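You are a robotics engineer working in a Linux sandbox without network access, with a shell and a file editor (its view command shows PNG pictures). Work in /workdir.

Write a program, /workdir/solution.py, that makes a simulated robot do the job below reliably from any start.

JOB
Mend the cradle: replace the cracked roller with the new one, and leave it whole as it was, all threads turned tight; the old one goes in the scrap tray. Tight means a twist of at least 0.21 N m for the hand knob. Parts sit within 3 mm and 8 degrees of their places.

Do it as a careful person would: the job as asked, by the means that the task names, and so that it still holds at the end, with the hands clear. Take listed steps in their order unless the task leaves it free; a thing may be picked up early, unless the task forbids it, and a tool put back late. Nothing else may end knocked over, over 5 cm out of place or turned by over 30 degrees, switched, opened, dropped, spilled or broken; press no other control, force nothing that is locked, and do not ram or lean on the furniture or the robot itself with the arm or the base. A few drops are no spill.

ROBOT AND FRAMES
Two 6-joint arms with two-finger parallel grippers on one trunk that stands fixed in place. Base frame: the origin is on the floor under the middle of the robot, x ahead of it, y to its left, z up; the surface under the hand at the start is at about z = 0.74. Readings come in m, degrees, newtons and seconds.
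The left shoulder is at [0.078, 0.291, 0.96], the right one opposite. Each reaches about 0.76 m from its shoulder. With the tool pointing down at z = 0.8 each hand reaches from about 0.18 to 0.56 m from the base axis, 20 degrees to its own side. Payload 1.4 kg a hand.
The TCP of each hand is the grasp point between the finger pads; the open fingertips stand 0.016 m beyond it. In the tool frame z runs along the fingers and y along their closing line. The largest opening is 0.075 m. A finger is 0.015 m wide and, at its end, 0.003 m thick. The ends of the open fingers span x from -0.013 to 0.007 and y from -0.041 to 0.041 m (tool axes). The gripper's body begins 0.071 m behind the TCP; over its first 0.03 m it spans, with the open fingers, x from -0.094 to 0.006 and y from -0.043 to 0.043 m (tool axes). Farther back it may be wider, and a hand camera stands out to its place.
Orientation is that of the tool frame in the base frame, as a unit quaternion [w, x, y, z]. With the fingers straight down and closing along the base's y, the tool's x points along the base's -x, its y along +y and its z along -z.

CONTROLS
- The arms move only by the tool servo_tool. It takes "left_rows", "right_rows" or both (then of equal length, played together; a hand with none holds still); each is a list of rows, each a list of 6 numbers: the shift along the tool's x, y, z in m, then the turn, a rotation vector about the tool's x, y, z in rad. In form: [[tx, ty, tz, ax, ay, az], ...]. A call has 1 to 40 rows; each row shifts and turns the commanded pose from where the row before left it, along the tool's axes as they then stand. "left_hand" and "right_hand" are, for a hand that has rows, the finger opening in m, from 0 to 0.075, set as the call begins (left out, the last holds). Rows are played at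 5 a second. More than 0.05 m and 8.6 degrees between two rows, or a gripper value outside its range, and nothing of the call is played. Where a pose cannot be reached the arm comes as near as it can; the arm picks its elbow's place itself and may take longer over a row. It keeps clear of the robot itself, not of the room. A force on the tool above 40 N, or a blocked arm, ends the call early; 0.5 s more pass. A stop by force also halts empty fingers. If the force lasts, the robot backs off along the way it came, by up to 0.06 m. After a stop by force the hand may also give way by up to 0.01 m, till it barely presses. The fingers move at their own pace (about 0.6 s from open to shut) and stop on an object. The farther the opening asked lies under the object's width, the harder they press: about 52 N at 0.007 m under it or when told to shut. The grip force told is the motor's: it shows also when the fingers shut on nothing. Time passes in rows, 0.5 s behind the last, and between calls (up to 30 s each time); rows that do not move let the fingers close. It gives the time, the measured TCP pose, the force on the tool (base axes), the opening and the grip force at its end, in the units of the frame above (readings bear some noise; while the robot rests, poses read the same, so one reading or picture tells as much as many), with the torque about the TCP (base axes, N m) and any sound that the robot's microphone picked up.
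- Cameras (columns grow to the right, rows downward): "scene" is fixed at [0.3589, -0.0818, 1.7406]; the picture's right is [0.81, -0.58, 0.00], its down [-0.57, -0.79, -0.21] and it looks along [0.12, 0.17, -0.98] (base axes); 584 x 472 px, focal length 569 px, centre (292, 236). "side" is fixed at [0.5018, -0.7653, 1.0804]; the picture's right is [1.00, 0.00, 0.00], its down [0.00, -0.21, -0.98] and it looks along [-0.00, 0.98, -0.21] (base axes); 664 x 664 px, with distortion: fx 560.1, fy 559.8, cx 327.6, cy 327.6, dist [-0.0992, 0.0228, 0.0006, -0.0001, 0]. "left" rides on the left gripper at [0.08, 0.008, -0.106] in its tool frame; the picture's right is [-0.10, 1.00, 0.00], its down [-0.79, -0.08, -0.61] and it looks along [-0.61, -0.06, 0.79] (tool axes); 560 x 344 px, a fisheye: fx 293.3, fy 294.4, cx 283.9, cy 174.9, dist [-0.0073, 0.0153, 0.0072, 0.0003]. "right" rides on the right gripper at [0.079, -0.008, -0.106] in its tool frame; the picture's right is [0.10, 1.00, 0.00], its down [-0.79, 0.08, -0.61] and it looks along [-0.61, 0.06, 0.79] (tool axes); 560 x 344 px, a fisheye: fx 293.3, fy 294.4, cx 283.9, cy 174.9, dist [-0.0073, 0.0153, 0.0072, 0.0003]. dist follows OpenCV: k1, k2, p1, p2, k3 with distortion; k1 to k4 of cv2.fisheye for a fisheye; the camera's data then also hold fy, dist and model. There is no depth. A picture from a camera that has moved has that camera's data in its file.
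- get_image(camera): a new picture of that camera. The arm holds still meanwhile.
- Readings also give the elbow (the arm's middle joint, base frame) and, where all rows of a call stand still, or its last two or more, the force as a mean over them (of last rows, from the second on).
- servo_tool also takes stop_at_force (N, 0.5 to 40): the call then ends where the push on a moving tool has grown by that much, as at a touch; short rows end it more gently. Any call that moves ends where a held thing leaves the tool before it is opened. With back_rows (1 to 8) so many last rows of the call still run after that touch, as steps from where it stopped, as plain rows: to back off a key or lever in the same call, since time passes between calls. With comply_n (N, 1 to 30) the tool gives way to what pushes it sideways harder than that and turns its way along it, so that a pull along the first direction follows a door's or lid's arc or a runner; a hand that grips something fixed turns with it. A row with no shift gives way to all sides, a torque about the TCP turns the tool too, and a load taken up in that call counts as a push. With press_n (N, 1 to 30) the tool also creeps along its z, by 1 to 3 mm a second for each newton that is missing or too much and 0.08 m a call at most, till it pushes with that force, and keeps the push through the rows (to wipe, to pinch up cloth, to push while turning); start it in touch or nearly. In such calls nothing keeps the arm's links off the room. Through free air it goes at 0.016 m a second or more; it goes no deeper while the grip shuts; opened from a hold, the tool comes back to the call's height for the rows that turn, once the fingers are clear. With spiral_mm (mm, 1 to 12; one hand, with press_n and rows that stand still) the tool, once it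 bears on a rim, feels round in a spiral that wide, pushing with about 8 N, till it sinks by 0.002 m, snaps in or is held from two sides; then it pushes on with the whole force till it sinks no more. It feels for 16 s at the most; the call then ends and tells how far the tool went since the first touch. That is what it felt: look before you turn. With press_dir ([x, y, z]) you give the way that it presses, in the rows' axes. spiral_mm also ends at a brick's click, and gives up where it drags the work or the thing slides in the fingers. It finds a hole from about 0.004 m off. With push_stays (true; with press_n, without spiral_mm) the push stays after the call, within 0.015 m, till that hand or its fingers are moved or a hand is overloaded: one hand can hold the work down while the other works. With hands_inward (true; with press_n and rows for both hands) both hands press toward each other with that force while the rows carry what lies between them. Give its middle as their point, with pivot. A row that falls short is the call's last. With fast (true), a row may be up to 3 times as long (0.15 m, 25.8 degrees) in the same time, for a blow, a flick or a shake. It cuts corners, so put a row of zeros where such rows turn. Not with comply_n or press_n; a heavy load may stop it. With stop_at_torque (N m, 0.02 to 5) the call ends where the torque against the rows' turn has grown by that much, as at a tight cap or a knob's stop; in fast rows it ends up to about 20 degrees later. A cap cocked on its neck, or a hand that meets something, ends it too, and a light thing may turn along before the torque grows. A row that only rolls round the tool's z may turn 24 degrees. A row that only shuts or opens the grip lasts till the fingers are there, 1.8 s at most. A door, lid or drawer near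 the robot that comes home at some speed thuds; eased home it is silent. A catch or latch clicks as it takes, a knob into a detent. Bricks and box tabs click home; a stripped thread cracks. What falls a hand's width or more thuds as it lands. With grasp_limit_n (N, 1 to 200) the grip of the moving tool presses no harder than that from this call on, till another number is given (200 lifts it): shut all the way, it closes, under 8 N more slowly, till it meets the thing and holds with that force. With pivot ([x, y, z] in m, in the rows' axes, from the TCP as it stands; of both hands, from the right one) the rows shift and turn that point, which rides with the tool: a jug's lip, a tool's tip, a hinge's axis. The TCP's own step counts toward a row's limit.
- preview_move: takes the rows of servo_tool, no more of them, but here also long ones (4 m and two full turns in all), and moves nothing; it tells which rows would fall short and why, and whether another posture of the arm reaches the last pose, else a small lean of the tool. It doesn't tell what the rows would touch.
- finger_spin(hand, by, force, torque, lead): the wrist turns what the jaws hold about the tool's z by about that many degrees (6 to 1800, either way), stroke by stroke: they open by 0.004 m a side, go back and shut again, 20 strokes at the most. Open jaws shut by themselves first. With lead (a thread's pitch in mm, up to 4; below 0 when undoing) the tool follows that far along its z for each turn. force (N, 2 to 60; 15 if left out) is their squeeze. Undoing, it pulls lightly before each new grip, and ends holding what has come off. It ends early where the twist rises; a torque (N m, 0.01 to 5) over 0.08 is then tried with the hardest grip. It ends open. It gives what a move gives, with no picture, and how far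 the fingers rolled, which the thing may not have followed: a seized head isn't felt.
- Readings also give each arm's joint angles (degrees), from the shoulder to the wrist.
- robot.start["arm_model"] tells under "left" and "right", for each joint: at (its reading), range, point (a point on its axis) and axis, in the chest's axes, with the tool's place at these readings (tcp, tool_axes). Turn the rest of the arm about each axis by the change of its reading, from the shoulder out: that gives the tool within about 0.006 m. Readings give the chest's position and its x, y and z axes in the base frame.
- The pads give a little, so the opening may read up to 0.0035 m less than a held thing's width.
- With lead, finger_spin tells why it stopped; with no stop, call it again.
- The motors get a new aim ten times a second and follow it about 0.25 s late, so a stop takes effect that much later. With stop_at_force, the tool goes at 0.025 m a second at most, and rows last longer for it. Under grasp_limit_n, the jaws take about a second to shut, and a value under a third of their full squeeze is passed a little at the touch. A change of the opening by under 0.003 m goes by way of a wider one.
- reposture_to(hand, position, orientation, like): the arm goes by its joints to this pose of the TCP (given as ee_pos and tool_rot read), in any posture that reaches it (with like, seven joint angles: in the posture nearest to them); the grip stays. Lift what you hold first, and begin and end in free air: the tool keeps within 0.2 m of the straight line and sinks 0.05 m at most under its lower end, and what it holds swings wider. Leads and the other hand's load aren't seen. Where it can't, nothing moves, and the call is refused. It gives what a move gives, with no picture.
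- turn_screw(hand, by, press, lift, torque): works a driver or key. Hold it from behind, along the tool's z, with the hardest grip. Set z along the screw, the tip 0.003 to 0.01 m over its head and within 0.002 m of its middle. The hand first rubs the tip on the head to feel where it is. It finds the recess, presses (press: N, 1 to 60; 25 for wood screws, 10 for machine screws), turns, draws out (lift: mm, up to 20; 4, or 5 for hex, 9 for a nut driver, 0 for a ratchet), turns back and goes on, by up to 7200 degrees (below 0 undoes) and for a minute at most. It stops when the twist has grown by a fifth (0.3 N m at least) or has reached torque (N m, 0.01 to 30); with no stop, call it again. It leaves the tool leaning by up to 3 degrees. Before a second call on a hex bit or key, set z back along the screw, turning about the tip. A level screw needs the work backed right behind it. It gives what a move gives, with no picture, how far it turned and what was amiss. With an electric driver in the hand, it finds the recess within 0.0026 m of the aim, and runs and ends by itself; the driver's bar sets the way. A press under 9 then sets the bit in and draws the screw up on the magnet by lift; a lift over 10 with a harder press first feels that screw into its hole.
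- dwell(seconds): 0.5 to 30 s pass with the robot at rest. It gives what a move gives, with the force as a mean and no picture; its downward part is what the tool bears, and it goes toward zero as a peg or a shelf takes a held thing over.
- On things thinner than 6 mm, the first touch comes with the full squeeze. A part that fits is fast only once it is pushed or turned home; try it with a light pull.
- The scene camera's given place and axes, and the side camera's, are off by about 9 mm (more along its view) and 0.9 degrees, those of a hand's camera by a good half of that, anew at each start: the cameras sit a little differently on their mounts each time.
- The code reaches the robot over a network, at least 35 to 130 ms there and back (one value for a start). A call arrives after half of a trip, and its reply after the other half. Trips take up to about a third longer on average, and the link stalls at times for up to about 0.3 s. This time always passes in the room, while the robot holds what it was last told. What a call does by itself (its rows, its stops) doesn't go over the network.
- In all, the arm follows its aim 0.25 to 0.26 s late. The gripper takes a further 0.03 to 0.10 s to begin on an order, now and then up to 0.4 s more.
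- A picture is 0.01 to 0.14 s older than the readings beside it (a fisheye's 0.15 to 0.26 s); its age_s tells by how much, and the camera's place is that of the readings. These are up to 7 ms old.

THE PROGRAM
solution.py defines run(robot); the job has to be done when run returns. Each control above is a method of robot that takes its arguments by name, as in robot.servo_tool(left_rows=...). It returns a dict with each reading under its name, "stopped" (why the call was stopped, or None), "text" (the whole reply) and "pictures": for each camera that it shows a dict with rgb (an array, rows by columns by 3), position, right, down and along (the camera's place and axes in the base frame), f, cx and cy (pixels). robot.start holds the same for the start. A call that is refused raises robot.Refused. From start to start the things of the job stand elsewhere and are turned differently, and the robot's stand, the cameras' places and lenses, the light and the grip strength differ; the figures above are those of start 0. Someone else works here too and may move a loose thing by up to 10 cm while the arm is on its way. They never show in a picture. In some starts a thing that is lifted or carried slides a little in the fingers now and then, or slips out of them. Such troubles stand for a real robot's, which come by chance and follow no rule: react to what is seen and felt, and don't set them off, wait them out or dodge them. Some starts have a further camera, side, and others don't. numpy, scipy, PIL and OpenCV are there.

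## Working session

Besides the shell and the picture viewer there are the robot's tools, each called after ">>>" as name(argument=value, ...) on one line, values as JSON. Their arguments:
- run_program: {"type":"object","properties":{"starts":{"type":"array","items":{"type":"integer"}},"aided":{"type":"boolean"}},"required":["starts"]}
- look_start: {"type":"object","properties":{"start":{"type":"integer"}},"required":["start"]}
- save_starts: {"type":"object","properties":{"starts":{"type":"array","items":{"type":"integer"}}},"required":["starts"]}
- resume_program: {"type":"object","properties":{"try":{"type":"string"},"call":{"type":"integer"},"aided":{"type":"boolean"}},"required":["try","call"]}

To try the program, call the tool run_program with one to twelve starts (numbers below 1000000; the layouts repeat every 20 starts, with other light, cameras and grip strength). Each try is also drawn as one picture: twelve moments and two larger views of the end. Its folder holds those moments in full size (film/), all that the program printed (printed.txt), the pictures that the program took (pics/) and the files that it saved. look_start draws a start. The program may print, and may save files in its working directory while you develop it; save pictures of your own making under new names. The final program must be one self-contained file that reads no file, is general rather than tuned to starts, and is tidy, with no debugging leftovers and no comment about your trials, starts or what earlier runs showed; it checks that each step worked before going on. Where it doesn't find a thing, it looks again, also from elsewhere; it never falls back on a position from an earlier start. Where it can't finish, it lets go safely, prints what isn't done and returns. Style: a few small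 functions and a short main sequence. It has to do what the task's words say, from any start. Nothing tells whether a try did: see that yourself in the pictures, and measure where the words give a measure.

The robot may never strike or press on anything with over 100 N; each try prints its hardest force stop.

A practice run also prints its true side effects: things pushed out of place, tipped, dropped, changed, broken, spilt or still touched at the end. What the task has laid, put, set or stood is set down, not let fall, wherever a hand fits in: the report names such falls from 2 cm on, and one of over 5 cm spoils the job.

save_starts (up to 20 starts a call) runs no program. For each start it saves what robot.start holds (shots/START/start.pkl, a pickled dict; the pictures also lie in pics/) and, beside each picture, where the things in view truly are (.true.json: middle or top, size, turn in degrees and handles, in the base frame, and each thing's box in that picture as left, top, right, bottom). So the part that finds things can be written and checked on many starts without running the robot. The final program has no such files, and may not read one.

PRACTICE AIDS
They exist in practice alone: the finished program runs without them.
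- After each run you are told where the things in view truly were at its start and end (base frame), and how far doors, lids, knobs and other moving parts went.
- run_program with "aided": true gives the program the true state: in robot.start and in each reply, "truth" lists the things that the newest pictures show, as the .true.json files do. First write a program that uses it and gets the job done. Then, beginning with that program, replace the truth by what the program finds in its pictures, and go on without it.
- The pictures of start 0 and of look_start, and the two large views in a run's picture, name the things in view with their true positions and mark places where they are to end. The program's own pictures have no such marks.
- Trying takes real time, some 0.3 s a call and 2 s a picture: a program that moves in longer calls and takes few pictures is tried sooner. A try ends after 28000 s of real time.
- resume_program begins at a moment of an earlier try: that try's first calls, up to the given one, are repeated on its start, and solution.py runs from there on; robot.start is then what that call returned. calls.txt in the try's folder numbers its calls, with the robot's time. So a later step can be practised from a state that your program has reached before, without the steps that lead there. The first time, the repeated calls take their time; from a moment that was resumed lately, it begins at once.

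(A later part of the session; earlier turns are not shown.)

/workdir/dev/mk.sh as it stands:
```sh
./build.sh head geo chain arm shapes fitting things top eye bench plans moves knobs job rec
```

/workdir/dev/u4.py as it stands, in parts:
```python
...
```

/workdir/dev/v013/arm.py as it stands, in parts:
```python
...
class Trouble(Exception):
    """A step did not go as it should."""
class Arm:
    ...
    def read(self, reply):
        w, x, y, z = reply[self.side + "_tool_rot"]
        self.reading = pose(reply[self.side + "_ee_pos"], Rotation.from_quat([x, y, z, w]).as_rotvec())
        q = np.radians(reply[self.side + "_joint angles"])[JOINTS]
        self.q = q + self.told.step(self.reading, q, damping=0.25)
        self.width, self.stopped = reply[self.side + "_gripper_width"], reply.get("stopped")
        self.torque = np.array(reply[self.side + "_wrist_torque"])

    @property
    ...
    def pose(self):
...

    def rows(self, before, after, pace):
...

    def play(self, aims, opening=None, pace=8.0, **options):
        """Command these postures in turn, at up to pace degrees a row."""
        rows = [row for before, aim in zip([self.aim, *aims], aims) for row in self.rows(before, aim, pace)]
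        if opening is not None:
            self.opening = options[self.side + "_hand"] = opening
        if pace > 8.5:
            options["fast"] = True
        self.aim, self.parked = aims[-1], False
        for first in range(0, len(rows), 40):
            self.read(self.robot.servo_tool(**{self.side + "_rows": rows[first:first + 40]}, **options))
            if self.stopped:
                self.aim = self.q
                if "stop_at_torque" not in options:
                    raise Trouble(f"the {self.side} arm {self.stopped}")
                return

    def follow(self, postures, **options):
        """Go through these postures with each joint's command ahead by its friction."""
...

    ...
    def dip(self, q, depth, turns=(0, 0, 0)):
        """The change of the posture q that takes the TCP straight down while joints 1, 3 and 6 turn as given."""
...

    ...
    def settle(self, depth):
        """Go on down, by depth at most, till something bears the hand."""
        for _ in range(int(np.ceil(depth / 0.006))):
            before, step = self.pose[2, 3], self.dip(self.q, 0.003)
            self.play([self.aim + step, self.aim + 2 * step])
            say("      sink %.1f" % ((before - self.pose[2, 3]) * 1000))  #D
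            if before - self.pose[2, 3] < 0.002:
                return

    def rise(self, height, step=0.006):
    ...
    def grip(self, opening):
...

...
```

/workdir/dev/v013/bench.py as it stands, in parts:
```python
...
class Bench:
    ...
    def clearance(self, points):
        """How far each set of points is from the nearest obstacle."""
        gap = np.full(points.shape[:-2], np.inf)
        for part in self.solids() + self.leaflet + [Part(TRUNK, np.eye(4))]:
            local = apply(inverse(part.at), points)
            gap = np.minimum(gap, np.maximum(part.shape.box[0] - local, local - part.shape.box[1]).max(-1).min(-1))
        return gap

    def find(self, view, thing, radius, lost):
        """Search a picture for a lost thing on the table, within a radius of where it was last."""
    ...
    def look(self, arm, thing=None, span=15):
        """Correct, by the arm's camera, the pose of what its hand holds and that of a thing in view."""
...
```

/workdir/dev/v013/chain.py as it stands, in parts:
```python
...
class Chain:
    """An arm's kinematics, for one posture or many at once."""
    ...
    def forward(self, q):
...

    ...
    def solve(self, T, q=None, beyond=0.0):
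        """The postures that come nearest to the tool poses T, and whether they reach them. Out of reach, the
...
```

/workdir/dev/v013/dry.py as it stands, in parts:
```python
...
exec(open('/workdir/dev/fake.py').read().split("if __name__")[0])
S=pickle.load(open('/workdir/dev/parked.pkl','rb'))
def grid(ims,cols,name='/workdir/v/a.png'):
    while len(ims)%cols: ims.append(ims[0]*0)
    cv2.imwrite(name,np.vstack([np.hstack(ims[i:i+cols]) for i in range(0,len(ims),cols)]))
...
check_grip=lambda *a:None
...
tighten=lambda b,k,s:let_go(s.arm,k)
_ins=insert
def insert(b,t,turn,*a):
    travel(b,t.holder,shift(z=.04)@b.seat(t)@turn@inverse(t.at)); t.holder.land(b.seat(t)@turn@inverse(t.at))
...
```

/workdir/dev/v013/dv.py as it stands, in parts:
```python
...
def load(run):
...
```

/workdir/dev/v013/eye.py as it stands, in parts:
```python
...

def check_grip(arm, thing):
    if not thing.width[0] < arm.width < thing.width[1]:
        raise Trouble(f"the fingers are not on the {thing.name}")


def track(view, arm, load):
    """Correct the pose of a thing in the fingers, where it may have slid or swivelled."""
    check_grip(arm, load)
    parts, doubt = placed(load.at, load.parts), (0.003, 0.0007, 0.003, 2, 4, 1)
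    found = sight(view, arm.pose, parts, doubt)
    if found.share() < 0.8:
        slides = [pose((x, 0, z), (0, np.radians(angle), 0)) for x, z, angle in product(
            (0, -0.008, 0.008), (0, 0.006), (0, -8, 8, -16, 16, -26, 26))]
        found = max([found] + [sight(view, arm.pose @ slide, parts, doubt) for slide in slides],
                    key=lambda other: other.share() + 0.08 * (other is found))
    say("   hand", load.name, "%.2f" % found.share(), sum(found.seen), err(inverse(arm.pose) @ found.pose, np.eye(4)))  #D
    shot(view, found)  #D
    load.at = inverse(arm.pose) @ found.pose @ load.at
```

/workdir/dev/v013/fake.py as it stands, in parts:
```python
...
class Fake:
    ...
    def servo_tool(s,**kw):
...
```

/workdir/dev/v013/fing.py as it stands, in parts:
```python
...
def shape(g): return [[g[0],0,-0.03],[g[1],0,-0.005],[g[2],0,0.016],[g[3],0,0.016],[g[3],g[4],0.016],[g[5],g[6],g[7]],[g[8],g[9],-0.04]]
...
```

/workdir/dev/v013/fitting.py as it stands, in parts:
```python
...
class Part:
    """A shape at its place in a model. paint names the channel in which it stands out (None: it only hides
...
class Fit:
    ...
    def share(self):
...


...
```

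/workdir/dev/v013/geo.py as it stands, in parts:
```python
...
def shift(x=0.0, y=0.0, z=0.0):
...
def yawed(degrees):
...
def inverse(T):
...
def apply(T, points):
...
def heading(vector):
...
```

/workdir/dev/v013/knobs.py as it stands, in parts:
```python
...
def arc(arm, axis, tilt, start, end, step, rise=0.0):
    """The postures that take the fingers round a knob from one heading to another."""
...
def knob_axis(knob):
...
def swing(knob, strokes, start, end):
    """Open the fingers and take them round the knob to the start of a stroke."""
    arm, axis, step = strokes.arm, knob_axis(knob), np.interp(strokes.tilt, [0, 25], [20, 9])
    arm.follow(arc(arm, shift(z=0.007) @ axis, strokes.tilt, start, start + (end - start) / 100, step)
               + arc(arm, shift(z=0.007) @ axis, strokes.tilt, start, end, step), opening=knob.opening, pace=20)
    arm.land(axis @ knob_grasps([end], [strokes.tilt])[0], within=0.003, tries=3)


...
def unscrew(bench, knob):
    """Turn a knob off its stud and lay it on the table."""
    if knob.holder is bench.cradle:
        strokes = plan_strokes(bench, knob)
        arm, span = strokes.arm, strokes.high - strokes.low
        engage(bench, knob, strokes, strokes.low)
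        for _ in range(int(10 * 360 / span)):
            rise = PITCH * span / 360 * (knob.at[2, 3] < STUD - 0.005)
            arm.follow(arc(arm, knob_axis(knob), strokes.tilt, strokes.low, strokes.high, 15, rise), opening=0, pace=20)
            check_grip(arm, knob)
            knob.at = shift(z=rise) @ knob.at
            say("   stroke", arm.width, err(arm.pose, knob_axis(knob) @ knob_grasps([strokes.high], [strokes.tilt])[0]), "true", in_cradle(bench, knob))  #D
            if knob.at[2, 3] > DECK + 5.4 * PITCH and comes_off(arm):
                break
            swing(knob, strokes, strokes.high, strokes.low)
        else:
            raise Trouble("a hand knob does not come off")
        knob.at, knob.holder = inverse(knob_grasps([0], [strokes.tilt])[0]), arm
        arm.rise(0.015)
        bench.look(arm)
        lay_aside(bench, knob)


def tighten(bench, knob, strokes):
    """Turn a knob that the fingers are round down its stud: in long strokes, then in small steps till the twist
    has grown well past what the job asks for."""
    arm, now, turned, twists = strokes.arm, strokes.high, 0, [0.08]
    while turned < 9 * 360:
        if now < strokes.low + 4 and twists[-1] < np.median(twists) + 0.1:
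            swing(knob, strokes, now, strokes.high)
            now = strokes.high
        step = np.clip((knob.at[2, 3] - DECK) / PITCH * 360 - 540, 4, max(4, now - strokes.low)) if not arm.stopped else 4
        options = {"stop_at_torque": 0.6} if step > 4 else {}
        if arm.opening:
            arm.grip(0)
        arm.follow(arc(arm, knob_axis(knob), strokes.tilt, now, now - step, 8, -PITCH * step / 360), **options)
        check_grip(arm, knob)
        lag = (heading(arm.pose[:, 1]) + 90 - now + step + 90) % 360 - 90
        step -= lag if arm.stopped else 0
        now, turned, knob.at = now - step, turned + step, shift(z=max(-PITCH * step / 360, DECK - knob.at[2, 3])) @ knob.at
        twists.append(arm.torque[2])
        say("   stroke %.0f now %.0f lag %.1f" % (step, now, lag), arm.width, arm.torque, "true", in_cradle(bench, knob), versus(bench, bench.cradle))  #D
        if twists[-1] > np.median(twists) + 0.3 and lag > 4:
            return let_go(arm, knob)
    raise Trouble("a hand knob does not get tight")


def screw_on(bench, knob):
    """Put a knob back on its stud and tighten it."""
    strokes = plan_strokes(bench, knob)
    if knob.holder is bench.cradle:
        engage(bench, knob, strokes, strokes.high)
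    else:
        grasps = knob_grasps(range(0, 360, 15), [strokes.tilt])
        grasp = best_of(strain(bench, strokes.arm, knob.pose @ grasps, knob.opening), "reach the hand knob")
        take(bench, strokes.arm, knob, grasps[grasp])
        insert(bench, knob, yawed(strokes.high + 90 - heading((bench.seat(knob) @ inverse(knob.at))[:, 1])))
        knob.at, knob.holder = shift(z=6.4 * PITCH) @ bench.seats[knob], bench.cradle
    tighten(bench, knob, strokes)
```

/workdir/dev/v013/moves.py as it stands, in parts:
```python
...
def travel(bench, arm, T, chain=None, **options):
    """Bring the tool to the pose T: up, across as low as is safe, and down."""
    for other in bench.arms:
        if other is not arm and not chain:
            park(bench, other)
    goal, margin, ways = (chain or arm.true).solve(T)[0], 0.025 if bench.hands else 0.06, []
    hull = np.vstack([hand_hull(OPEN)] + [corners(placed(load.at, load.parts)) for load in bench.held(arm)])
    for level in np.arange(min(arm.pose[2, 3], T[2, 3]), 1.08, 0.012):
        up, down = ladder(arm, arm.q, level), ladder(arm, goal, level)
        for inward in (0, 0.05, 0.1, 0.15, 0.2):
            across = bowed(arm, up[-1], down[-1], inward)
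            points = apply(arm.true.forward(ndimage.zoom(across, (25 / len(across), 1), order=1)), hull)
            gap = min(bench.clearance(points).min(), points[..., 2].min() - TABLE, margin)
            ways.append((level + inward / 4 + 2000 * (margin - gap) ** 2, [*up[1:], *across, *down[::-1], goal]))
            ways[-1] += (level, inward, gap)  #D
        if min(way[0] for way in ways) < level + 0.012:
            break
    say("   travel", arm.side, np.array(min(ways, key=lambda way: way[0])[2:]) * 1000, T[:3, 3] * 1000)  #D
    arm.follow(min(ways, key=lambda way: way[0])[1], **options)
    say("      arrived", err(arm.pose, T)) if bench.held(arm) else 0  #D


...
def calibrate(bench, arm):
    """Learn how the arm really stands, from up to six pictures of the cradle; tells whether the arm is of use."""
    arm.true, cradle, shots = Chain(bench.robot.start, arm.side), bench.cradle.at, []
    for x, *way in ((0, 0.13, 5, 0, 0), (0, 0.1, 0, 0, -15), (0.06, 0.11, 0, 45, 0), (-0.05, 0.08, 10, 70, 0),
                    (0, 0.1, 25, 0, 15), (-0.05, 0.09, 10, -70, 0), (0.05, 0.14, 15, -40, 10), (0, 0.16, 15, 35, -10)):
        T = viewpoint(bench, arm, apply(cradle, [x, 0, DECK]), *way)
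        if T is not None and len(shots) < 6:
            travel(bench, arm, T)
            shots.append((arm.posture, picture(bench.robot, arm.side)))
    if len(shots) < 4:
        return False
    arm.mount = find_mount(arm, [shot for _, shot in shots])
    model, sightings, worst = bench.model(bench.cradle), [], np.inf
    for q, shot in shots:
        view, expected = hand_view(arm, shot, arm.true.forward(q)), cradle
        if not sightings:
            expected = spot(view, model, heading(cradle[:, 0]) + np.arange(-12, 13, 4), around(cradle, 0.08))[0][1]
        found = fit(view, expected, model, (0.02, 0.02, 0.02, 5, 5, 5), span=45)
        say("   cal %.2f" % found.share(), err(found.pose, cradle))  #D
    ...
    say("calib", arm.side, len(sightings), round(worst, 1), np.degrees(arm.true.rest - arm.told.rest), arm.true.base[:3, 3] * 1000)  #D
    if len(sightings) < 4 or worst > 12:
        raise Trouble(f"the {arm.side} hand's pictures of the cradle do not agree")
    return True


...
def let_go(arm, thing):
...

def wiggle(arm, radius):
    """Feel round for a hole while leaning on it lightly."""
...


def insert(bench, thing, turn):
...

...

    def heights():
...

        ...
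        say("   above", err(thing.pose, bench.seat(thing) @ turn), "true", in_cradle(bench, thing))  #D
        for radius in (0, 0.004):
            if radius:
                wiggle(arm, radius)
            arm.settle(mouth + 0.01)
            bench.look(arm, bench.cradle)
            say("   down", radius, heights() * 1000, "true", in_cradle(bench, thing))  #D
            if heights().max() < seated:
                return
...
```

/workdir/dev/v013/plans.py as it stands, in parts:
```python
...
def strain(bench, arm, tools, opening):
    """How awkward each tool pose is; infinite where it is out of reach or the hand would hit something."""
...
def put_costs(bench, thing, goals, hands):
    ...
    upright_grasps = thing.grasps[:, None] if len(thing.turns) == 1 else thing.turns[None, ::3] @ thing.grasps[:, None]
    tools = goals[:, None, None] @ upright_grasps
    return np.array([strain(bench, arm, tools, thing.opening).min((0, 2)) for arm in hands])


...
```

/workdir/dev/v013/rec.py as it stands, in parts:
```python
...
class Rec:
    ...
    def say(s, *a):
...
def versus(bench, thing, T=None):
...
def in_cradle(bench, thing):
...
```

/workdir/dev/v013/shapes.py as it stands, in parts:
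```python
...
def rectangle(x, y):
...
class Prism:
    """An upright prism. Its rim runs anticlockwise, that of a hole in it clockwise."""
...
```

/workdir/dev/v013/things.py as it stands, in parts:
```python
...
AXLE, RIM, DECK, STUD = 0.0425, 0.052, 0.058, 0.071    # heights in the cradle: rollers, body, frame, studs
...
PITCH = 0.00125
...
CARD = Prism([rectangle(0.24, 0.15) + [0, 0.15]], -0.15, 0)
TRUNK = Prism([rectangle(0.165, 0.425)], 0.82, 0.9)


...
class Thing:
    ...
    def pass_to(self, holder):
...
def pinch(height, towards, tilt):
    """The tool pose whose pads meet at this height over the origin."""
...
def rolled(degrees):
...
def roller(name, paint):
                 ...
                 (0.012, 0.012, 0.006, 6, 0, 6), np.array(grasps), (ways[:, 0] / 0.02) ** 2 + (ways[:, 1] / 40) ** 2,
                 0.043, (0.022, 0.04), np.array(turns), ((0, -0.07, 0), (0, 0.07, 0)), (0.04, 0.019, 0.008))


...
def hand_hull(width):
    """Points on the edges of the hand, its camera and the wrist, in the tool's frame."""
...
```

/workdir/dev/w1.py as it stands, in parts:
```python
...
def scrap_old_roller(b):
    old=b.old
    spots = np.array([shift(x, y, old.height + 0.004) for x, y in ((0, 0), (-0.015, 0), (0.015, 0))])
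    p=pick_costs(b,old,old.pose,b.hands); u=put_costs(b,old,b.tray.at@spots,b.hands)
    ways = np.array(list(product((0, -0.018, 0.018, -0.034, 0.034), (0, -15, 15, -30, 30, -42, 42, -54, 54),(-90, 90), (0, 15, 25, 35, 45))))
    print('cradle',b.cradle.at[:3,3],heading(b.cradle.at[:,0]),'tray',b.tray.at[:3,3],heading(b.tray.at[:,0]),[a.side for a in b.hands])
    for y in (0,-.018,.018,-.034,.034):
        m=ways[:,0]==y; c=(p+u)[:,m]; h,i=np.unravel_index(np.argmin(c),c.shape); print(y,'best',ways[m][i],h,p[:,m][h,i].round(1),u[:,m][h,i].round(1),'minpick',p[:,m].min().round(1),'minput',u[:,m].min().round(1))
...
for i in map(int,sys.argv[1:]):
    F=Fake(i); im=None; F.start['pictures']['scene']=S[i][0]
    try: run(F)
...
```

```bash
cd /workdir/runs; awk -F'[][ ]' '($2>=616 && $2<=648)' 013_start5/notes.txt | grep -E "sink|land|down|above" | cut -c1-110; cd ../dev; python u4.py 013_start5 617 624 0; cd ../runs; cat 013_*/notes.txt | grep sink | awk '{printf "%s ", $4} END {print ""}' | cut -c1-900
```

```text
[616 1157s]       land [ 3.42 -1.38  5.47 -0.16 -0.9  -0.15] q3 44
[617 1159s]       land [-1.1   0.38  1.48 -0.28  0.14  0.13] q3 46
[618 1161s]       land [ 2.69 -0.62  1.8  -0.2  -0.54  0.04] q3 45
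[619 1163s]       land [-0.59  0.65 -1.51  0.19  0.1  -0.02] q3 45
[619 1163s]    above [-0.63  0.72 16.5   0.19  0.1  -0.02] true [ 1.4  1.1 18. ] yaw -57 tilt 3
[620 1164s]       sink 1.2
[621 1164s]    down 0 [15.49 15.69] true [-0.1 -0.5 16. ] yaw -57 tilt 2
[623 1170s]       sink -0.3
[624 1170s]    down 0.004 [12.47 12.48] true [-2.4  2.4 14. ] yaw -57 tilt 2
[627 1175s]       land [-0.92  0.09 -0.89  0.42  0.22 -0.08] q3 46
[629 1178s]       land [ 0.63 -0.54  0.53 -0.33 -0.13  0.15] q3 47
[629 1178s]    above [ 0.68 -0.65 18.53 -0.33 -0.13  0.15] true [-0.1 -0.5 20. ] yaw -57 tilt 2
[630 1178s]       sink 1.4
[631 1178s]    down 0 [17.53 17.36] true [-2.4 -0.8 18. ] yaw -57 tilt 1
[633 1185s]       sink 0.3
[634 1185s]    down 0.004 [12.35 12.23] true [-5.5  2.3 13. ] yaw -57 tilt 1
[637 1190s]       land [-1.3   1.35 -1.26  0.01  0.4  -0.15] q3 48
[639 1192s]       land [ 1.85 -0.23  1.9  -0.01 -0.43  0.11] q3 47
[640 1194s]       land [-0.91 -0.23 -2.07  0.16  0.33  0.02] q3 47
[641 1196s]       land [ 2.42 -0.18  3.15 -0.26 -0.47  0.11] q3 47
[642 1199s]       land [-2.38  0.58 -4.62  0.29  0.12 -0.01] q3 49
[643 1201s]       land [ 1.15 -0.29  4.63 -0.69 -0.34 -0.19] q3 48
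[644 1203s]       land [ 0.14 -0.44  2.25  0.1  -0.07  0.01] q3 47
[644 1203s]    above [ 0.16 -0.4  20.26  0.1  -0.07  0.01] true [-0.1 -0.5 22. ] yaw -57 tilt 2
[645 1204s]       sink 5.8
[646 1205s]       sink 8.3
[647 1206s]       sink 0.6
[648 1206s]    down 0 [6.27 5.66] true [-0.1 -0.5  7. ] yaw -56 tilt 0
617 left 7 {} 1158.8 [ 32.9  60.   45.7  62.3 109.9  60.2] F [-0.8  1.8  0.6] w 28.6 | 
618 left 7 {} 1160.8 [ 32.9  60.6  44.6  62.2 110.3  60. ] F [0.2 0.8 1. ] w 28.6 | 
619 left 7 {} 1162.8 [ 33.   60.5  45.4  62.2 110.3  60. ] F [-2.9  1.9  0. ] w 28.6 | 
620 left 2 {} 1163.8 [ 33.   60.7  45.3  61.7 110.4  60. ] F [0.5 0.  1.7] w 28.6 | 
621 get_image
622 left 23 {} 1169.5 [ 33.2  60.2  46.4  61.  110.4  59.4] F [ 4.2 -3.9  0. ] w 28.6 | 
623 left 2 {} 1170.5 [ 33.2  60.2  46.5  60.6 110.4  59.4] F [ 2.5 -2.5 -0.7] w 28.6 | 
7.2 4.2 0.7 5.9 4.2 0.8 6.1 4.6 2.2 0.2 5.1 7.5 4.7 0.6 5.8 7.5 0.2 6.0 5.4 5.4 1.1 4.2 7.0 0.2 10.4 0.1 0.8 8.5 2.6 4.4 6.3 1.1 5.4 0.2 0.2 5.3 6.2 0.3 6.0 3.8 0.5 6.9 4.9 2.7 0.7 0.3 6.6 8.6 2.2 2.1 0.6 0.7 0.2 0.7 -0.0 1.3 -0.0 1.1 0.1 1.4 0.7 0.1 1.2 4.8 7.1 4.9 0.3 5.0 6.3 3.0 0.5 4.0 3.0 3.8 1.7 11.8 6.1 1.3 4.2 6.4 2.4 0.3 5.8 3.3 0.3 4.8 6.0 1.3 6.1 1.2 9.1 3.1 5.6 0.3 5.4 8.5 6.5 3.0 1.9 3.3 0.3 -0.2 5.1 0.6 0.1 1.2 -0.3 1.4 0.3 5.8 8.3 0.6 6.2 5.2 0.2 5.6 4.6 0.3 5.5 5.1 0.6 7.1 0.3 4.8 0.6 0.8 6.9 5.1 6.7 0.5 5.6 0.2 -0.3 5.2 0.3 -0.1 5.0 0.5 -0.3 6.2 5.1 6.6 6.5 0.5 4.9 5.8 0.2 
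```

```bash
cd /workdir/dev; cat > w2.py <<'E'
import pickle,glob,numpy as np,sys
np.set_printoptions(precision=1,suppress=True,linewidth=200)
for d in sorted(glob.glob('/workdir/runs/%s_*'%sys.argv[1])):
    L=pickle.load(open(d+'/log.pkl','rb')); k=0
    for i,(n,kw,r) in enumerate(L):
        if n=='servo_tool' and 'out of reach' in r['text']:
            side='left' if 'left_rows' in kw else 'right'; rows=np.array(kw[side+'_rows']); k+=1
            if k<3: print(d[-10:],i,len(rows),{a:b for a,b in kw.items() if 'rows' not in a},rows[0]*1000,np.array(r[side+'_joint angles'])[[0,1,3,4,5,6]],r['text'].split('time_s')[0][:260].replace('\n',' '))
E
python w2.py 013; cd ../runs; cat 013_*/notes.txt | grep "   hand" | awk '{n=$4" "$5; s=$6; if(n=="new roller"||n=="cracked roller")n="roller"; c[n]=c[n]" "s} END{for(k in c)print k, c[k]}' | cut -c1-700
```

```text
13_start11 384 13 {'left_hand': 0.05, 'fast': True} [0. 0. 0. 0. 0. 0.] [ 42.3  43.8  79.7  58.2  90.6 -82.3] 
13_start11 385 40 {} [  3.7   5.9   0.4  -0.1  -0.2 139.4] [  41.9   43.9   78.1   63.5   90.3 -115.6] 
13_start17 200 11 {} [ -1.9 -25.8  -9.8  80.5  38.9   9.8] [  50.6   40.7  105.2   89.6   90.5 -110. ] 
13_start17 201 11 {} [ -2.  -16.6  -2.9  20.4 -92.5   6.5] [  49.7   40.7  105.3   89.7   90.  -110.4] 
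013_start3 79 11 {'left_hand': 0.05, 'fast': True} [-0. -0.  0. -0. -0. -0.] [ 29.8  59.7  53.9  32.2 107.6  27.7] 
013_start3 80 24 {} [  -0.8   -0.7   -1.1  -67.2   26.8 -107.2] [ 31.   76.3  16.8  59.1 114.5  50.7] 
013_start7 326 13 {'right_hand': 0.05, 'fast': True} [ 0.  0.  0.  0. -0. -0.] [-0.6 33.5 98.1 49.9 91.8 99.4] 
013_start7 327 40 {} [  4.    5.5   0.8  -2.5   1.9 137.5] [  1.3  33.5  97.1  50.6  91.8 116. ] 
013_start9 44 10 {'right_hand': 0.05, 'fast': True} [ 0.  0.  0.  0. -0.  0.] [ 26.3  69.1  38.5  36.9  66.  -27.8] 
013_start9 45 25 {} [  -0.9   -0.1   -0.3  -75.2   32.1 -101.9] [ 25.9  77.1  22.5  48.6  63.3 -37.1] 
hand knob  0.87 0.95 0.85 0.91 1.00 0.93 0.93 1.00 0.83 0.76 0.85 1.00 0.87 0.95 0.98 1.00 0.98 0.98 0.98 1.00 0.94 1.00 0.98 0.98 0.96 0.98 0.96 0.90 0.94 0.89 0.89 0.93 0.96 0.92 0.94 0.93 0.96 0.88 0.94 0.78 1.00 1.00 1.00 1.00 1.00 1.00
roller  0.79 0.81 0.95 0.82 0.95 0.96 0.82 0.73 0.59 0.23 0.93 0.71 0.88 0.93 0.78 1.00 0.20 0.76 0.89 0.96 0.73 0.77 0.95 0.80 0.61 0.81 0.95 0.97 0.93 0.95 0.91 0.88 0.93 0.91 0.82
keeper frame  0.90 0.84 0.88 0.93 0.90 0.90 0.87 0.84 0.91 0.84 0.88 0.79 0.63 0.62 0.86 0.81 0.64 0.56 0.59 0.60 0.63 0.59 0.63 0.61 0.59 0.50 0.58 0.56 0.57 0.58 0.88 0.92 0.90 0.89 0.91 0.92 0.92 0.88 0.84 0.90 0.88 0.93 0.92 0.93 0.92 0.90 0.94 0.93 0.92 0.91 0.93 0.93 0.91 0.90 0.90
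```

```bash
cd /workdir/dev; python - <<'E'
import pickle,numpy as np
np.set_printoptions(precision=1,suppress=True,linewidth=200)
for run,i in (('013_start11',384),('013_start3',79),('013_start7',326),('013_start9',44)):
    L=pickle.load(open(f'/workdir/runs/{run}/log.pkl','rb'))
    t=L[i][2]['text']; k=t.find('out of reach'); print(run,repr(t[max(0,k-100):k+260]))
    kw=L[i][1]; rows=np.array([v for k,v in kw.items() if 'rows' in k][0]); print(rows[:4]*1000, L[i-1][2]['time_s'],L[i][2]['time_s'], L[i-1][1].keys())
E
```

```text
013_start11 "t angles: [42.3, 43.8, 0.0, 79.7, 58.2, 90.6, -82.3]\nleft_elbow: [0.2092, 0.1637, 1.1492]\nleft hand out of reach, approached as far as the arm can: row 1 (row 1: the arm can't take that pose from this posture; short by 0.0 m and 3.0 degrees)\nright_ee_pos: [0.0963, -0.5118, 1.0268]\nright_tool_rot: [0.005, 0.647, 0.762, -0.01]\nright_wrist_force: [0.7, -1.0, -0"
[[   0.     0.     0.     0.     0.     0. ]
 [   1.8   -0.4  -10.2    8.6    2.2  -53.2]
 [  -2.2   -1.1   -6.6    1.4   -2.   -16. ]
 [  10.1   -7.1   24.7   58.9   19.4 -339.8]] 883.2 884.6 dict_keys(['left_rows', 'stop_at_torque'])
013_start3 "nt angles: [29.8, 59.7, 0.0, 53.9, 32.2, 107.6, 27.7]\nleft_elbow: [0.2741, 0.181, 1.0952]\nleft hand out of reach, approached as far as the arm can: row 1 (row 1: the arm can't take that pose from this posture; short by 0.0 m and 3.0 degrees)\nright_ee_pos: [0.0919, -0.5018, 1.0187]\nright_tool_rot: [-0.01, 0.636, 0.772, -0.001]\nright_wrist_force: [1.1, -1.1, 0"
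[[ -0.   -0.    0.   -0.   -0.   -0. ]
 [-17.1  -3.  -15.1  29.  -29.3   9.9]
 [-17.2  -2.8 -15.2  28.2 -30.3  10.5]
 [ -1.9  -0.6  -4.5 -17.9  -2.1 -35.3]] 198.4 199.8 dict_keys(['left_rows', 'left_hand', 'fast'])
013_start7 "angles: [-0.6, 33.5, 0.0, 98.1, 49.9, 91.8, 99.4]\nright_elbow: [0.2253, -0.3033, 1.1779]\nright hand out of reach, approached as far as the arm can: row 1 (row 1: the arm can't take that pose from this posture; short by 0.0 m and 3.0 degrees)\nright joints allow a turn about the tool's z of: [10.0, -220.0]\nchest position: [0.0001, 0.0001, 0.96]\nchest axes: [[1"
[[   0.     0.     0.     0.    -0.    -0. ]
 [  -1.7    1.6   -7.5   13.8   -8.9  -58. ]
 [   1.9   -1.6   -8.4   -3.4    6.8  -11.3]
 [  -1.    -7.7   20.8   57.2    0.6 -318. ]] 709.5 711.3 dict_keys(['right_rows', 'stop_at_torque'])
013_start9 "angles: [26.3, 69.1, 0.0, 38.5, 36.9, 66.0, -27.8]\nright_elbow: [0.2988, -0.182, 1.0529]\nright hand out of reach, approached as far as the arm can: row 1 (row 1: the arm can't take that pose from this posture; short by 0.0 m and 3.0 degrees)\nright joints allow a turn about the tool's z of: [150.0, -90.0]\nchest position: [0.0001, 0.0001, 0.96]\nchest axes: [[1"
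[[  0.    0.    0.    0.   -0.    0. ]
 [-32.5  -2.1 -22.1  53.1 -54.5  18.2]
 [ -1.   -1.4  -7.6 -19.3   5.1 -35.8]
 [ -3.9   6.3   5.9 121.3  -8.7 120.5]] 105.1 106.5 dict_keys(['right_rows', 'right_hand', 'fast'])
```

```bash
cd /workdir/dev; python - <<'E'
import re
def sub(f,a,b,n=1):
    s=open(f).read(); assert s.count(a)>=1,(f,a); assert n==0 or s.count(a)==n,(f,a,s.count(a)); open(f,'w').write(s.replace(a,b))
# arm
sub('arm.py','''        self.width, self.stopped = reply[self.side + "_gripper_width"], reply.get("stopped")
        self.torque = np.array(reply[self.side + "_wrist_torque"])
''','''        self.width, self.twist = reply[self.side + "_gripper_width"], reply[self.side + "_wrist_torque"][2]
''')
sub('arm.py','''            self.read(self.robot.servo_tool(**{self.side + "_rows": rows[first:first + 40]}, **options))
            if self.stopped:
                self.aim = self.q
                if "stop_at_torque" not in options:
                    raise Trouble(f"the {self.side} arm {self.stopped}")
                return
''','''            reply = self.robot.servo_tool(**{self.side + "_rows": rows[first:first + 40]}, **options)
            self.read(reply)
            if reply["stopped"] or "out of reach" in reply["text"]:
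                self.hold()
                raise Trouble(f"the {self.side} arm {reply['stopped'] or 'fell short'}")

    def hold(self):
        """Command the posture that the arm is in, after a call that left the command somewhere else."""
        self.aim = np.clip(self.q + self.offset, *self.told.limits)
        T = self.told.forward(self.aim)
        self.read(self.robot.reposture_to(hand=self.side, position=T[:3, 3].tolist(),
                                          orientation=np.roll(Rotation.from_matrix(T[:3, :3]).as_quat(), 1).tolist(),
                                          like=np.degrees(np.insert(self.aim, 2, 0)).tolist()))
''')
sub('arm.py','''        for _ in range(int(np.ceil(depth / 0.006))):
            before, step = self.pose[2, 3], self.dip(self.q, 0.003)
            self.play([self.aim + step, self.aim + 2 * step])
            say("      sink %.1f" % ((before - self.pose[2, 3]) * 1000))  #D
            if before - self.pose[2, 3] < 0.002:
                return
''','''        heights = [np.inf, self.pose[2, 3]]
        while len(heights) < 4 + depth / 0.005:
            step = self.dip(self.q, 0.0025)
            self.play([self.aim + step, self.aim + 2 * step])
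            heights.append(self.pose[2, 3])
            if heights[-3] - heights[-1] < 0.003:
                break
        say("      sink", -np.diff(heights[1:]) * 1000)  #D

    def feel_for_hole(self):
        """Press straight down and feel round in a spiral till what the fingers hold sinks in."""
        self.read(self.robot.servo_tool(**{self.side + "_rows": [[0] * 6] * 3}, press_n=6, spiral_mm=4,
                                        press_dir=(-self.pose[2, :3]).tolist()))
        say("      spiral", REC.last["stopped"], [x for x in REC.last["text"].split("\\n") if ":" not in x[:26] or "spiral" in x or "touch" in x])  #D
        self.hold()
''')
# things
sub('things.py','''TRUNK = Prism([rectangle(0.165, 0.425)], 0.82, 0.9)
''','''TRUNK = Part(Prism([rectangle(0.17, 0.425)], 0.82, 0.9), np.eye(4))
SHOULDERS = [Part(Prism([rectangle(0.065, 0.065)], 0.9, 1.0), shift(0.078, y)) for y in (-0.291, 0.291)]
''')
sub('things.py','''    ways = np.array(list(product((0, -0.018, 0.018, -0.034, 0.034), (0, -15, 15, -30, 30, -42, 42, -54, 54),
                                 (-90, 90), (0, 15, 25, 35, 45))))''','''    ways = np.array(list(product((0, -0.012, 0.012, -0.024, 0.024), (0, -15, 15, -30, 30, -42, 42, -54, 54),
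                                 (-90, 90), (0, -16, -8, 15, 25, 35, 45))))''')
sub('things.py','0.043, (0.022, 0.04)','0.046, (0.022, 0.043)')
sub('eye.py','[Part(TRUNK, np.eye(4))]','[TRUNK]')
sub('bench.py','self.leaflet + [Part(TRUNK, np.eye(4))]','self.leaflet + [TRUNK] + SHOULDERS')
sub('moves.py','[Part(TRUNK, np.eye(4))]','[TRUNK]')
sub('eye.py','''    load.at = inverse(arm.pose) @ found.pose @ load.at
''','''    load.at = inverse(arm.pose) @ found.pose @ load.at
    if found.share() < 0.4:
        raise Trouble(f"the {load.name} has slid in the fingers")
''')
sub('plans.py','''    tools = goals[:, None, None] @ upright_grasps
    return np.array([strain(bench, arm, tools, thing.opening).min((0, 2)) for arm in hands])''','''    return np.array([np.min([strain(bench, arm, goal @ upright_grasps, thing.opening).min(1) for goal in goals], axis=0)
                     for arm in hands])''')
sub('moves.py','[*up[1:], *across, *down[::-1], goal]','[*up[1:], *across, *down[::-1], *[goal] * 6]')
sub('moves.py','"""Bring the tool to the pose T: up, across as low as is safe, and down."""','"""Bring the tool to the pose T: up, across as low as is safe, and down, where it stays till it swings no more."""')
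sub('moves.py','''    if len(sightings) < 4 or worst > 12:
''','''    if len(sightings) < 4 or worst > 12:
        arm.true = Chain(bench.robot.start, arm.side)
''')
sub('moves.py','''    check_grip(arm, thing)
    thing.pass_to(None)
''','''    check_grip(arm, thing)
    if thing.pose[2, 3] > place[2, 3] + 0.015:
        raise Trouble(f"something is in the way under the {thing.name}")
    thing.pass_to(None)
''')
s=open('moves.py').read(); a=s.index('def wiggle'); b=s.index('def insert'); open('moves.py','w').write(s[:a]+s[b:])
sub('moves.py','''        for radius in (0, 0.004):
            if radius:
                wiggle(arm, radius)
            arm.settle(mouth + 0.01)
            bench.look(arm, bench.cradle)
            say("   down", radius, heights() * 1000, "true", in_cradle(bench, thing))  #D
''','''        for lower in (lambda: arm.settle(mouth + 0.005), arm.feel_for_hole):
            lower()
            bench.look(arm, bench.cradle)
            say("   down", heights() * 1000, "true", in_cradle(bench, thing))  #D
''')
sub('knobs.py','''    arm.follow(arc(arm, shift(z=0.007) @ axis, strokes.tilt, start, start + (end - start) / 100, step)
               + arc(arm, shift(z=0.007) @ axis, strokes.tilt, start, end, step), opening=knob.opening, pace=20)''','''    arm.grip(knob.opening)
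    arm.follow(arc(arm, shift(z=0.007) @ axis, strokes.tilt, start, start + (end - start) / 100, step)
               + arc(arm, shift(z=0.007) @ axis, strokes.tilt, start, end, step), pace=20)''')
sub('knobs.py','''            arm.follow(arc(arm, knob_axis(knob), strokes.tilt, strokes.low, strokes.high, 15, rise), opening=0, pace=20)
''','''            arm.grip(0)
            arm.follow(arc(arm, knob_axis(knob), strokes.tilt, strokes.low, strokes.high, 15, rise), pace=20)
''')
s=open('knobs.py').read(); a=s.index('def tighten'); b=s.index('def screw_on')
open('knobs.py','w').write(s[:a]+'''def tighten(bench, knob, strokes):
    """Turn a knob that the fingers are round down its stud: in long strokes, then in short steps, and in very short
    ones once the twist grows, till it is well past what the job asks for."""
    arm, now, turned, twists = strokes.arm, strokes.high, 0, [0.08] * 3
    while turned < 9 * 360:
        if now < strokes.low + 3:
            swing(knob, strokes, now, strokes.high)
            now = strokes.high
        if arm.opening:
            arm.grip(0)
        free = (knob.at[2, 3] - DECK) / PITCH * 360 - 540
        step = min(now - strokes.low, max(free, 4 if twists[-1] > np.median(twists) + 0.1 else 18))
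        arm.follow(arc(arm, knob_axis(knob), strokes.tilt, now, now - step, 8, -PITCH * step / 360))
        check_grip(arm, knob)
        now, turned, knob.at = now - step, turned + step, shift(z=max(-PITCH * step / 360, DECK - knob.at[2, 3])) @ knob.at
        twists.append(arm.twist)
        say("   stroke %.0f now %.0f lag %.1f twist %.2f" % (step, now, (heading(arm.pose[:, 1]) - now) % 180 - 90, arm.twist), arm.width, "true", in_cradle(bench, knob), versus(bench, bench.cradle))  #D
        if twists[-1] > np.median(twists) + 0.33:
            say("   tight", turned, np.array(twists[-12:]), np.median(twists), "true", in_cradle(bench, knob))  #D
            return let_go(arm, knob)
    raise Trouble("a hand knob does not get tight")


'''+s[b:])
sub('job.py','''    spots = np.array([shift(x, y, old.height + 0.004) for x, y in ((0, 0), (-0.015, 0), (0.015, 0))])
''','''    spots = np.array([shift(x, y, old.height + 0.004) @ yawed(angle) for x, y, angle in (
        (0, 0, 0), (-0.014, 0, 0), (0.014, 0, 0), (0, -0.01, 0), (0, 0.01, 0), (0, 0, -12), (0, 0, 12))])
''')
E
./mk.sh; grep -n "stopped" *.py | grep -v "^ex\|^t[0-9]\|^u[0-9]" | cut -c1-120; sed -i 's/(0, -0.018, 0.018, -0.034, 0.034)/(0, -0.012, 0.012, -0.024, 0.024)/; s/(0, 15, 25, 35, 45)/(0, -16, -8, 15, 25, 35, 45)/; s/(0,-.018,.018,-.034,.034)/(0,-.012,.012,-.024,.024)/' w1.py
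(python dry.py s 0 1 2 3 4 5 6 7 > /tmp/d1.txt &  python dry.py s 9 10 11 12 16 17 19 > /tmp/d2.txt; wait); cat /tmp/d1.txt /tmp/d2.txt | sed 's/turn K [0-9.]*; S [a-z]* [0-9]* [-0-9.]* [-0-9.]*; reach K [0-9.]*;//g; s/put F aside [0-9.]*; put F aside/put F aside/' | cut -c1-420
```

```text
arm.py:68:            if reply["stopped"] or "out of reach" in reply["text"]:
arm.py:70:                raise Trouble(f"the {self.side} arm {reply['stopped'] or 'fell short'}")
arm.py:140:        say("      spiral", REC.last["stopped"], [x for x in REC.last["text"].split("\n") if ":" not in x[:26
dv.py:38:            if r['stopped']: C=qp(r,side); c=q
fake.py:12:        s.r['truth']=s.start['truth']=list(T.values()); s.q={k:c.rest.copy() for k,c in s.ch.items()}; s.T={k
fr2.py:10:            if r['stopped']: break
ik.py:6:            if r['stopped']: break
m1.py:13:    l=B[0].held(s); free=len(postures)>=6 and np.allclose(postures[-1],postures[-2]) and not s.stopped
m1.py:16:      arm=(s.pose@l[0].at)[:3,3]-s.pose[:3,3] if l else np.zeros(3),land=free and abs(np.degrees(postures[-1]-p
m2.py:6:        d=[x for x in D if x['side']==side and not x['stopped']]
rec.py:29:            if r.get("stopped"): s.say("STOP", r["stopped"])
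res.py:10:            if r.get("stopped") and kw.get(s + "_rows"): C = a.reading; c = a.q
0 35s put F aside 3.0; direct 6.9; reach new R 5.4; bring new R nearer 5.5; turn K 4.9; S left 35 -60.0 0.0; put K aside 2.4; turn K 0.0; S left 0 -125.0 55.0; put K aside 1.1; put F aside 2.4; carry cracked R  0.7; put cracked R there 0.0; carry new R  1.0; put new R there 0.5; carry F  0.9; put F there 0.6;  
1 30s put F aside 2.3; direct 2.2; turn K 2.3; S left 35 -85.0 35.0; put K aside 2.4; turn K 0.0; S left 0 -125.0 55.0; put K aside 0.6; put F aside 2.3; carry cracked R  2.4; put cracked R there 0.3; carry new R  2.3; put new R there 1.1; carry F  0.0; put F there 0.0;  
2 34s put F aside 3.0; direct 4.4; turn K 0.0; S left 0 -125.0 55.0; put K aside 1.1; turn K 2.4; S right 35 -30.0 90.0; put K aside 2.3; put F aside 3.0; carry cracked R  1.0; put cracked R there 0.5; carry new R  4.4; put new R there 0.8; carry F  0.1; put F there 0.1;  
3 33s put F aside 3.1; direct 7.3; reach new R 5.8; bring new R nearer 4.3; turn K 5.6; S left 35 -55.0 5.0; put K aside 2.3; turn K 0.0; S left 0 -125.0 55.0; put K aside 0.7; put F aside 2.8; carry cracked R  3.3; put cracked R there 0.5; carry new R  1.1; put new R there 0.6; carry F  0.6; put F there 0.3;  
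4 33s put F aside 1.7; direct 4.0; turn K 1.2; S left 10 -120.0 60.0; put K aside 1.4; turn K 0.0; S left 0 -125.0 55.0; put K aside 0.9; put F aside 1.7; carry cracked R  1.1; put cracked R there 0.4; carry new R  3.7; put new R there 1.1; carry F  0.0; put F there 0.0;  
5 29s put F aside 2.1; direct 6.7; reach new R 5.2; bring new R nearer 4.4; turn K 1.8; S left 20 -90.0 30.0; put K aside 1.7; turn K 0.0; S left 0 -115.0 65.0; put K aside 2.4; put F aside 2.1; carry cracked R  0.7; put cracked R there 0.0; carry new R  1.1; put new R there 0.5; carry F  0.0; put F there 0.0;  
6 33s put F aside 3.4; direct 0.7; turn K 0.0; S right 0 -105.0 75.0; put K aside 0.8; turn K 0.0; S right 0 -80.0 100.0; put K aside 0.9; put F aside 3.4; carry cracked R  0.7; put cracked R there 0.0; carry new R  1.0; put new R there 0.5; carry F  1.1; put F there 0.0;  
7 17s put F aside 4.0; direct 1.8; turn K 0.0; S right 0 -125.0 55.0; put K aside 1.0; turn K 0.0; S right 0 -100.0 80.0; put K aside 1.0; put F aside 4.0; carry cracked R  1.1; put cracked R there 0.2; carry new R  1.8; put new R there 0.5; carry F  0.0; put F there 0.0;  
9 35s put F aside 5.2; direct 4.4; turn K 6.5; S right 35 0.0 60.0; put K aside 2.3; turn K 0.0; S left 0 -125.0 55.0; put K aside 0.8; put F aside 4.7; carry cracked R  1.4; put cracked R there 0.2; carry new R  4.5; put new R there 0.8; carry F  1.1; put F there 0.5;  
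10 29s put F aside 3.7; direct 0.7; turn K 0.0; S right 0 -120.0 60.0; put K aside 0.8; turn K 0.0; S right 0 -75.0 105.0; put K aside 0.6; put F aside 3.7; carry cracked R  1.1; put cracked R there 0.0; carry new R  1.4; put new R there 0.7; carry F  1.3; put F there 0.0;  
11 35s put F aside 3.7; direct 1.8; turn K 7.2; S left 40 -70.0 -10.0; put K aside 2.6; turn K 0.0; S left 0 -125.0 55.0; put K aside 0.7; put F aside 3.2; carry cracked R  1.5; put cracked R there 0.0; carry new R  1.8; put new R there 1.0; carry F  1.1; put F there 0.5;  
12 40s put F aside 2.4; direct 7.3; reach new R 5.8; bring new R nearer 4.0; turn K 6.1; S left 35 -60.0 0.0; put K aside 2.6; turn K 0.0; S left 0 -125.0 55.0; put K aside 0.7; put F aside 2.0; carry cracked R  1.4; put cracked R there 0.8; carry new R  1.9; put new R there 1.1; carry F  0.7; put F there 0.4;  
16 19s put F aside 4.2; direct 1.2; turn K 0.0; S right 0 -125.0 55.0; put K aside 0.7; turn K 0.2; S right 5 -105.0 75.0; put K aside 1.2; put F aside 4.3; carry cracked R  0.7; put cracked R there 0.0; carry new R  1.2; put new R there 0.5; carry F  0.2; put F there 0.0;  
17 33s put F aside 4.8; direct 1.8; turn K 2.1; S right 30 -40.0 80.0; put K aside 2.5; turn K 0.2; S right 5 -65.0 115.0; put K aside 0.9; put F aside 3.8; carry cracked R  12.6; put cracked R there 5.1; carry new R  1.8; put new R there 0.9; carry F  2.1; put F there 1.1;  
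19 21s put F aside 4.4; direct 2.1; turn K 0.0; S right 0 -110.0 70.0; put K aside 1.0; turn K 0.0; S right 0 -90.0 90.0; put K aside 1.1; put F aside 4.2; carry cracked R  0.7; put cracked R there 0.0; carry new R  2.2; put new R there 0.9; carry F  0.5; put F there 0.3;  
```

```bash
cd /workdir/dev; python - <<'E'
def sub(f,a,b,n=1):
    s=open(f).read(); assert s.count(a)==n,(f,a,s.count(a)); open(f,'w').write(s.replace(a,b))
sub('knobs.py','''        free = (knob.at[2, 3] - DECK) / PITCH * 360 - 540
        step = min(now - strokes.low, max(free, 4 if twists[-1] > np.median(twists) + 0.1 else 18))
''','''        step = 4 if twists[-1] > np.median(twists) + 0.1 else 60 if knob.at[2, 3] > DECK + 1.5 * PITCH else 18
        step = min(step, now - strokes.low)
''')
import pickle,cv2,numpy as np
S=pickle.load(open('parked.pkl','rb')); a=S[17][0]['rgb']; st=pickle.load(open('../shots/17/start.pkl','rb')); print(st['pictures'].keys())
b=cv2.imread('/workdir/runs/013_start17/film/'+sorted(__import__('os').listdir('/workdir/runs/013_start17/film'))[6]); print(b.shape)
b=cv2.resize(b,None,fx=a.shape[0]/b.shape[0],fy=a.shape[0]/b.shape[0])
cv2.imwrite('/workdir/v/a.png',np.hstack([a[...,::-1],b]))
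E
./mk.sh; python w1.py 17 | head -6
```

```text
dict_keys(['scene', 'right', 'left', 'side'])
(400, 640, 3)
cradle [ 0.49 -0.07  0.74] 141.20948403012017 tray [0.19 0.2  0.74] 107.06334381563867 ['left', 'right']
0 best [  0.   0. -90.   0.] 0 inf inf minpick 0.5 minput 6.3
-0.012 best [ -0.01   0.   -90.     0.  ] 0 inf inf minpick 0.9 minput 5.3
0.012 best [  0.01   0.   -90.     0.  ] 0 inf inf minpick 0.9 minput 5.3
-0.024 best [ -0.02   0.   -90.     0.  ] 0 inf inf minpick 1.9 minput 5.1
0.024 best [  0.02  15.   -90.    35.  ] 0 10.6 6.1 minpick 1.9 minput 5.1
```

View /workdir/v/a.png

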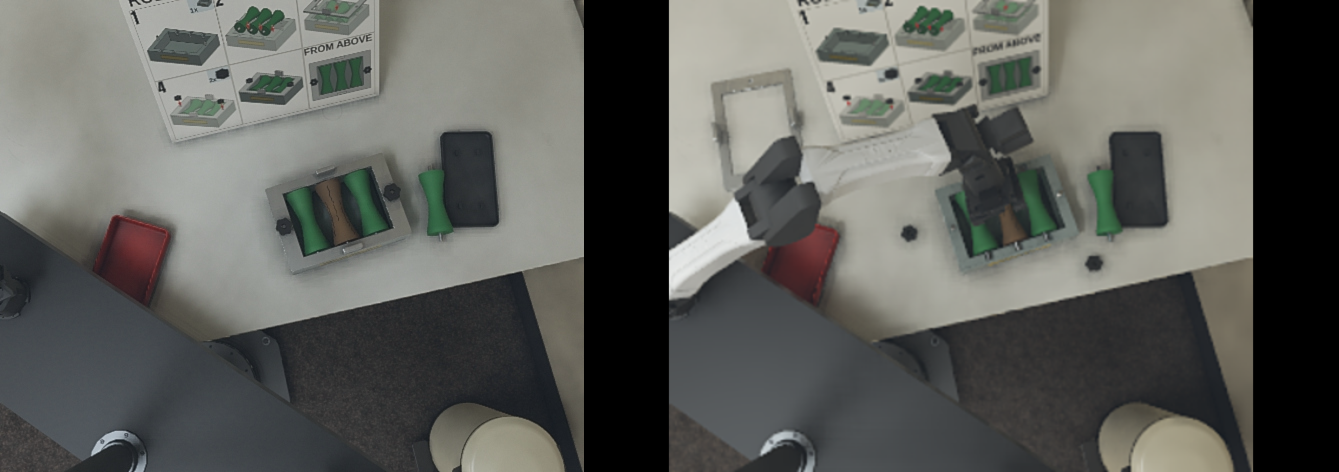

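```bash
cd /workdir/dev; cat > w3.py <<'E'
import sys
src=open('/workdir/dev/dry.py').read().split("os.chdir('/tmp')")[0]
exec(src)
os.chdir('/tmp')
class Done(BaseException): pass
def scrap_old_roller(b):
    old=b.old; out=[]
    hull=hand_hull(.046); hull=hull[np.linalg.norm(hull,axis=1)>.045]
    W=np.array(list(product((0,.01,-.01),(0,-12,12),(0,-.012,.012,-.024,.024,-.036,.036),range(-60,61,10),(-90,90),(0,-24,-16,-8,15,25,35,45),(0,-12,12))))
    T=np.array([b.tray.at@shift(0,ty,old.height+.004+abs(p)*.001)@yawed(yw)@pose(turn=(np.radians(p),0,0))@shift(y=y)@rolled(r)@pinch(-.002,tw,tl) for ty,yw,y,r,tw,tl,p in W])
    for arm in b.hands:
        c=np.concatenate([strain(b,arm,t,.046) for t in np.array_split(T,10)])
        for ym,pm in ((.025,1),(.04,1),(.025,13)):
          m=(abs(W[:,2])<ym)&(abs(W[:,6])<pm)
          for i in np.flatnonzero(m)[np.argsort(c[m])[:2]]:
            g=b.clearance(apply(T[i],hull)[:,None]); print(arm.side,W[i].round(3),c[i].round(1),np.degrees(arm.true.solve(T[i])[0]).round(),(g.min()*1000).round(),hull[g.argmin()])
    raise Done
for i in map(int,sys.argv[1:]):
    F=Fake(i); im=None; F.start['pictures']['scene']=S[i][0]
    try: run(F)
    except Done: pass
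E
python w3.py 17; python - <<'E'
import json,glob
for i in range(20):
    for f in glob.glob(f'/workdir/shots/{i}/pics/*scene*.true.json'):
        d=json.load(open(f)); d=d['things'] if isinstance(d,dict) else d
        print(i,[(t['centre'][:2],t['yaw']) for t in d if t['name']=='scrap tray'],end='; ')
E
```

```text
left [ -0.01   0.    -0.02 -50.    90.    25.     0.  ] 5.0 [  42.   51.  106.   77.   89. -109.] 7.0 [-0.04  0.02 -0.03]
left [ -0.01  12.     0.02 -50.    90.    45.     0.  ] 6.4 [  34.   54.  107.   79.   68. -109.] 3.0 [ 0.01  0.05 -0.05]
left [ -0.01 -12.    -0.04  10.   -90.   -24.     0.  ] 2.3 [ 13.  34. 124.  43.  74.  13.] 8.0 [-0.04  0.02 -0.03]
left [ -0.01  12.    -0.04 -10.   -90.   -24.     0.  ] 2.3 [ 11.  34. 124.  46.  82.  40.] 8.0 [-0.04 -0.02 -0.03]
left [ -0.01  12.    -0.02 -40.   -90.   -24.   -12.  ] 1.4 [ 25.  40. 114.  65.  98.  70.] 17.0 [-0.04 -0.02 -0.03]
left [ -0.01 -12.    -0.02   0.   -90.   -16.    12.  ] 1.9 [ 18.  36. 121.  49.  80.  20.] 10.0 [-0.04  0.02 -0.03]
right [  0.   0.   0. -60. -90.   0.   0.] inf [ 60.  54. 108. -31.  50.  62.] -15.0 [ 0.1   0.02 -0.1 ]
right [  0.   0.   0. -60. -90. -24.   0.] inf [57. 68. 74. 15. 30. 39.] -11.0 [-0.07 -0.02 -0.06]
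right [ -0.01  12.    -0.04 -50.   -90.    -8.     0.  ] 4.3 [57. 71. 57. 33. 43. 32.] 4.0 [-0.04 -0.02 -0.03]
right [ -0.01  12.    -0.04 -40.   -90.    -8.     0.  ] 4.6 [59. 74. 45. 46. 51. 32.] 4.0 [-0.04 -0.02 -0.03]
right [ -0.01   0.    -0.02 -50.   -90.   -24.   -12.  ] 2.5 [57. 64. 65. 31. 45. 32.] 11.0 [-0.04 -0.06 -0.06]
right [ -0.01  12.    -0.02 -50.   -90.   -16.   -12.  ] 2.9 [58. 66. 61. 34. 45. 24.] 9.0 [ 0.01 -0.05 -0.05]
0 [([0.322, 0.246], -60.0)]; 1 [([0.264, 0.291], -84.0)]; 2 [([0.301, 0.195], -51.0)]; 3 [([0.23, 0.396], -67.0)]; 4 [([0.233, 0.237], -28.0)]; 5 [([0.283, 0.277], -17.0)]; 6 [([0.307, 0.029], -112.0)]; 7 [([0.46, 0.079], -108.0)]; 8 [([0.26, 0.225], -39.0)]; 9 [([0.269, 0.165], -51.0)]; 10 [([0.357, 0.102], -102.0)]; 11 [([0.275, 0.192], -23.0)]; 12 [([0.258, 0.178], -55.0)]; 13 [([0.3, 0.205], -31.0)]; 14 [([0.331, -0.029], -73.0)]; 15 [([0.331, 0.179], -31.0)]; 16 [([0.43, -0.109], -111.0)]; 17 [([0.193, 0.196], -74.0)]; 18 [([0.322, 0.226], -20.0)]; 19 [([0.35, 0.007], -78.0)]; 
```

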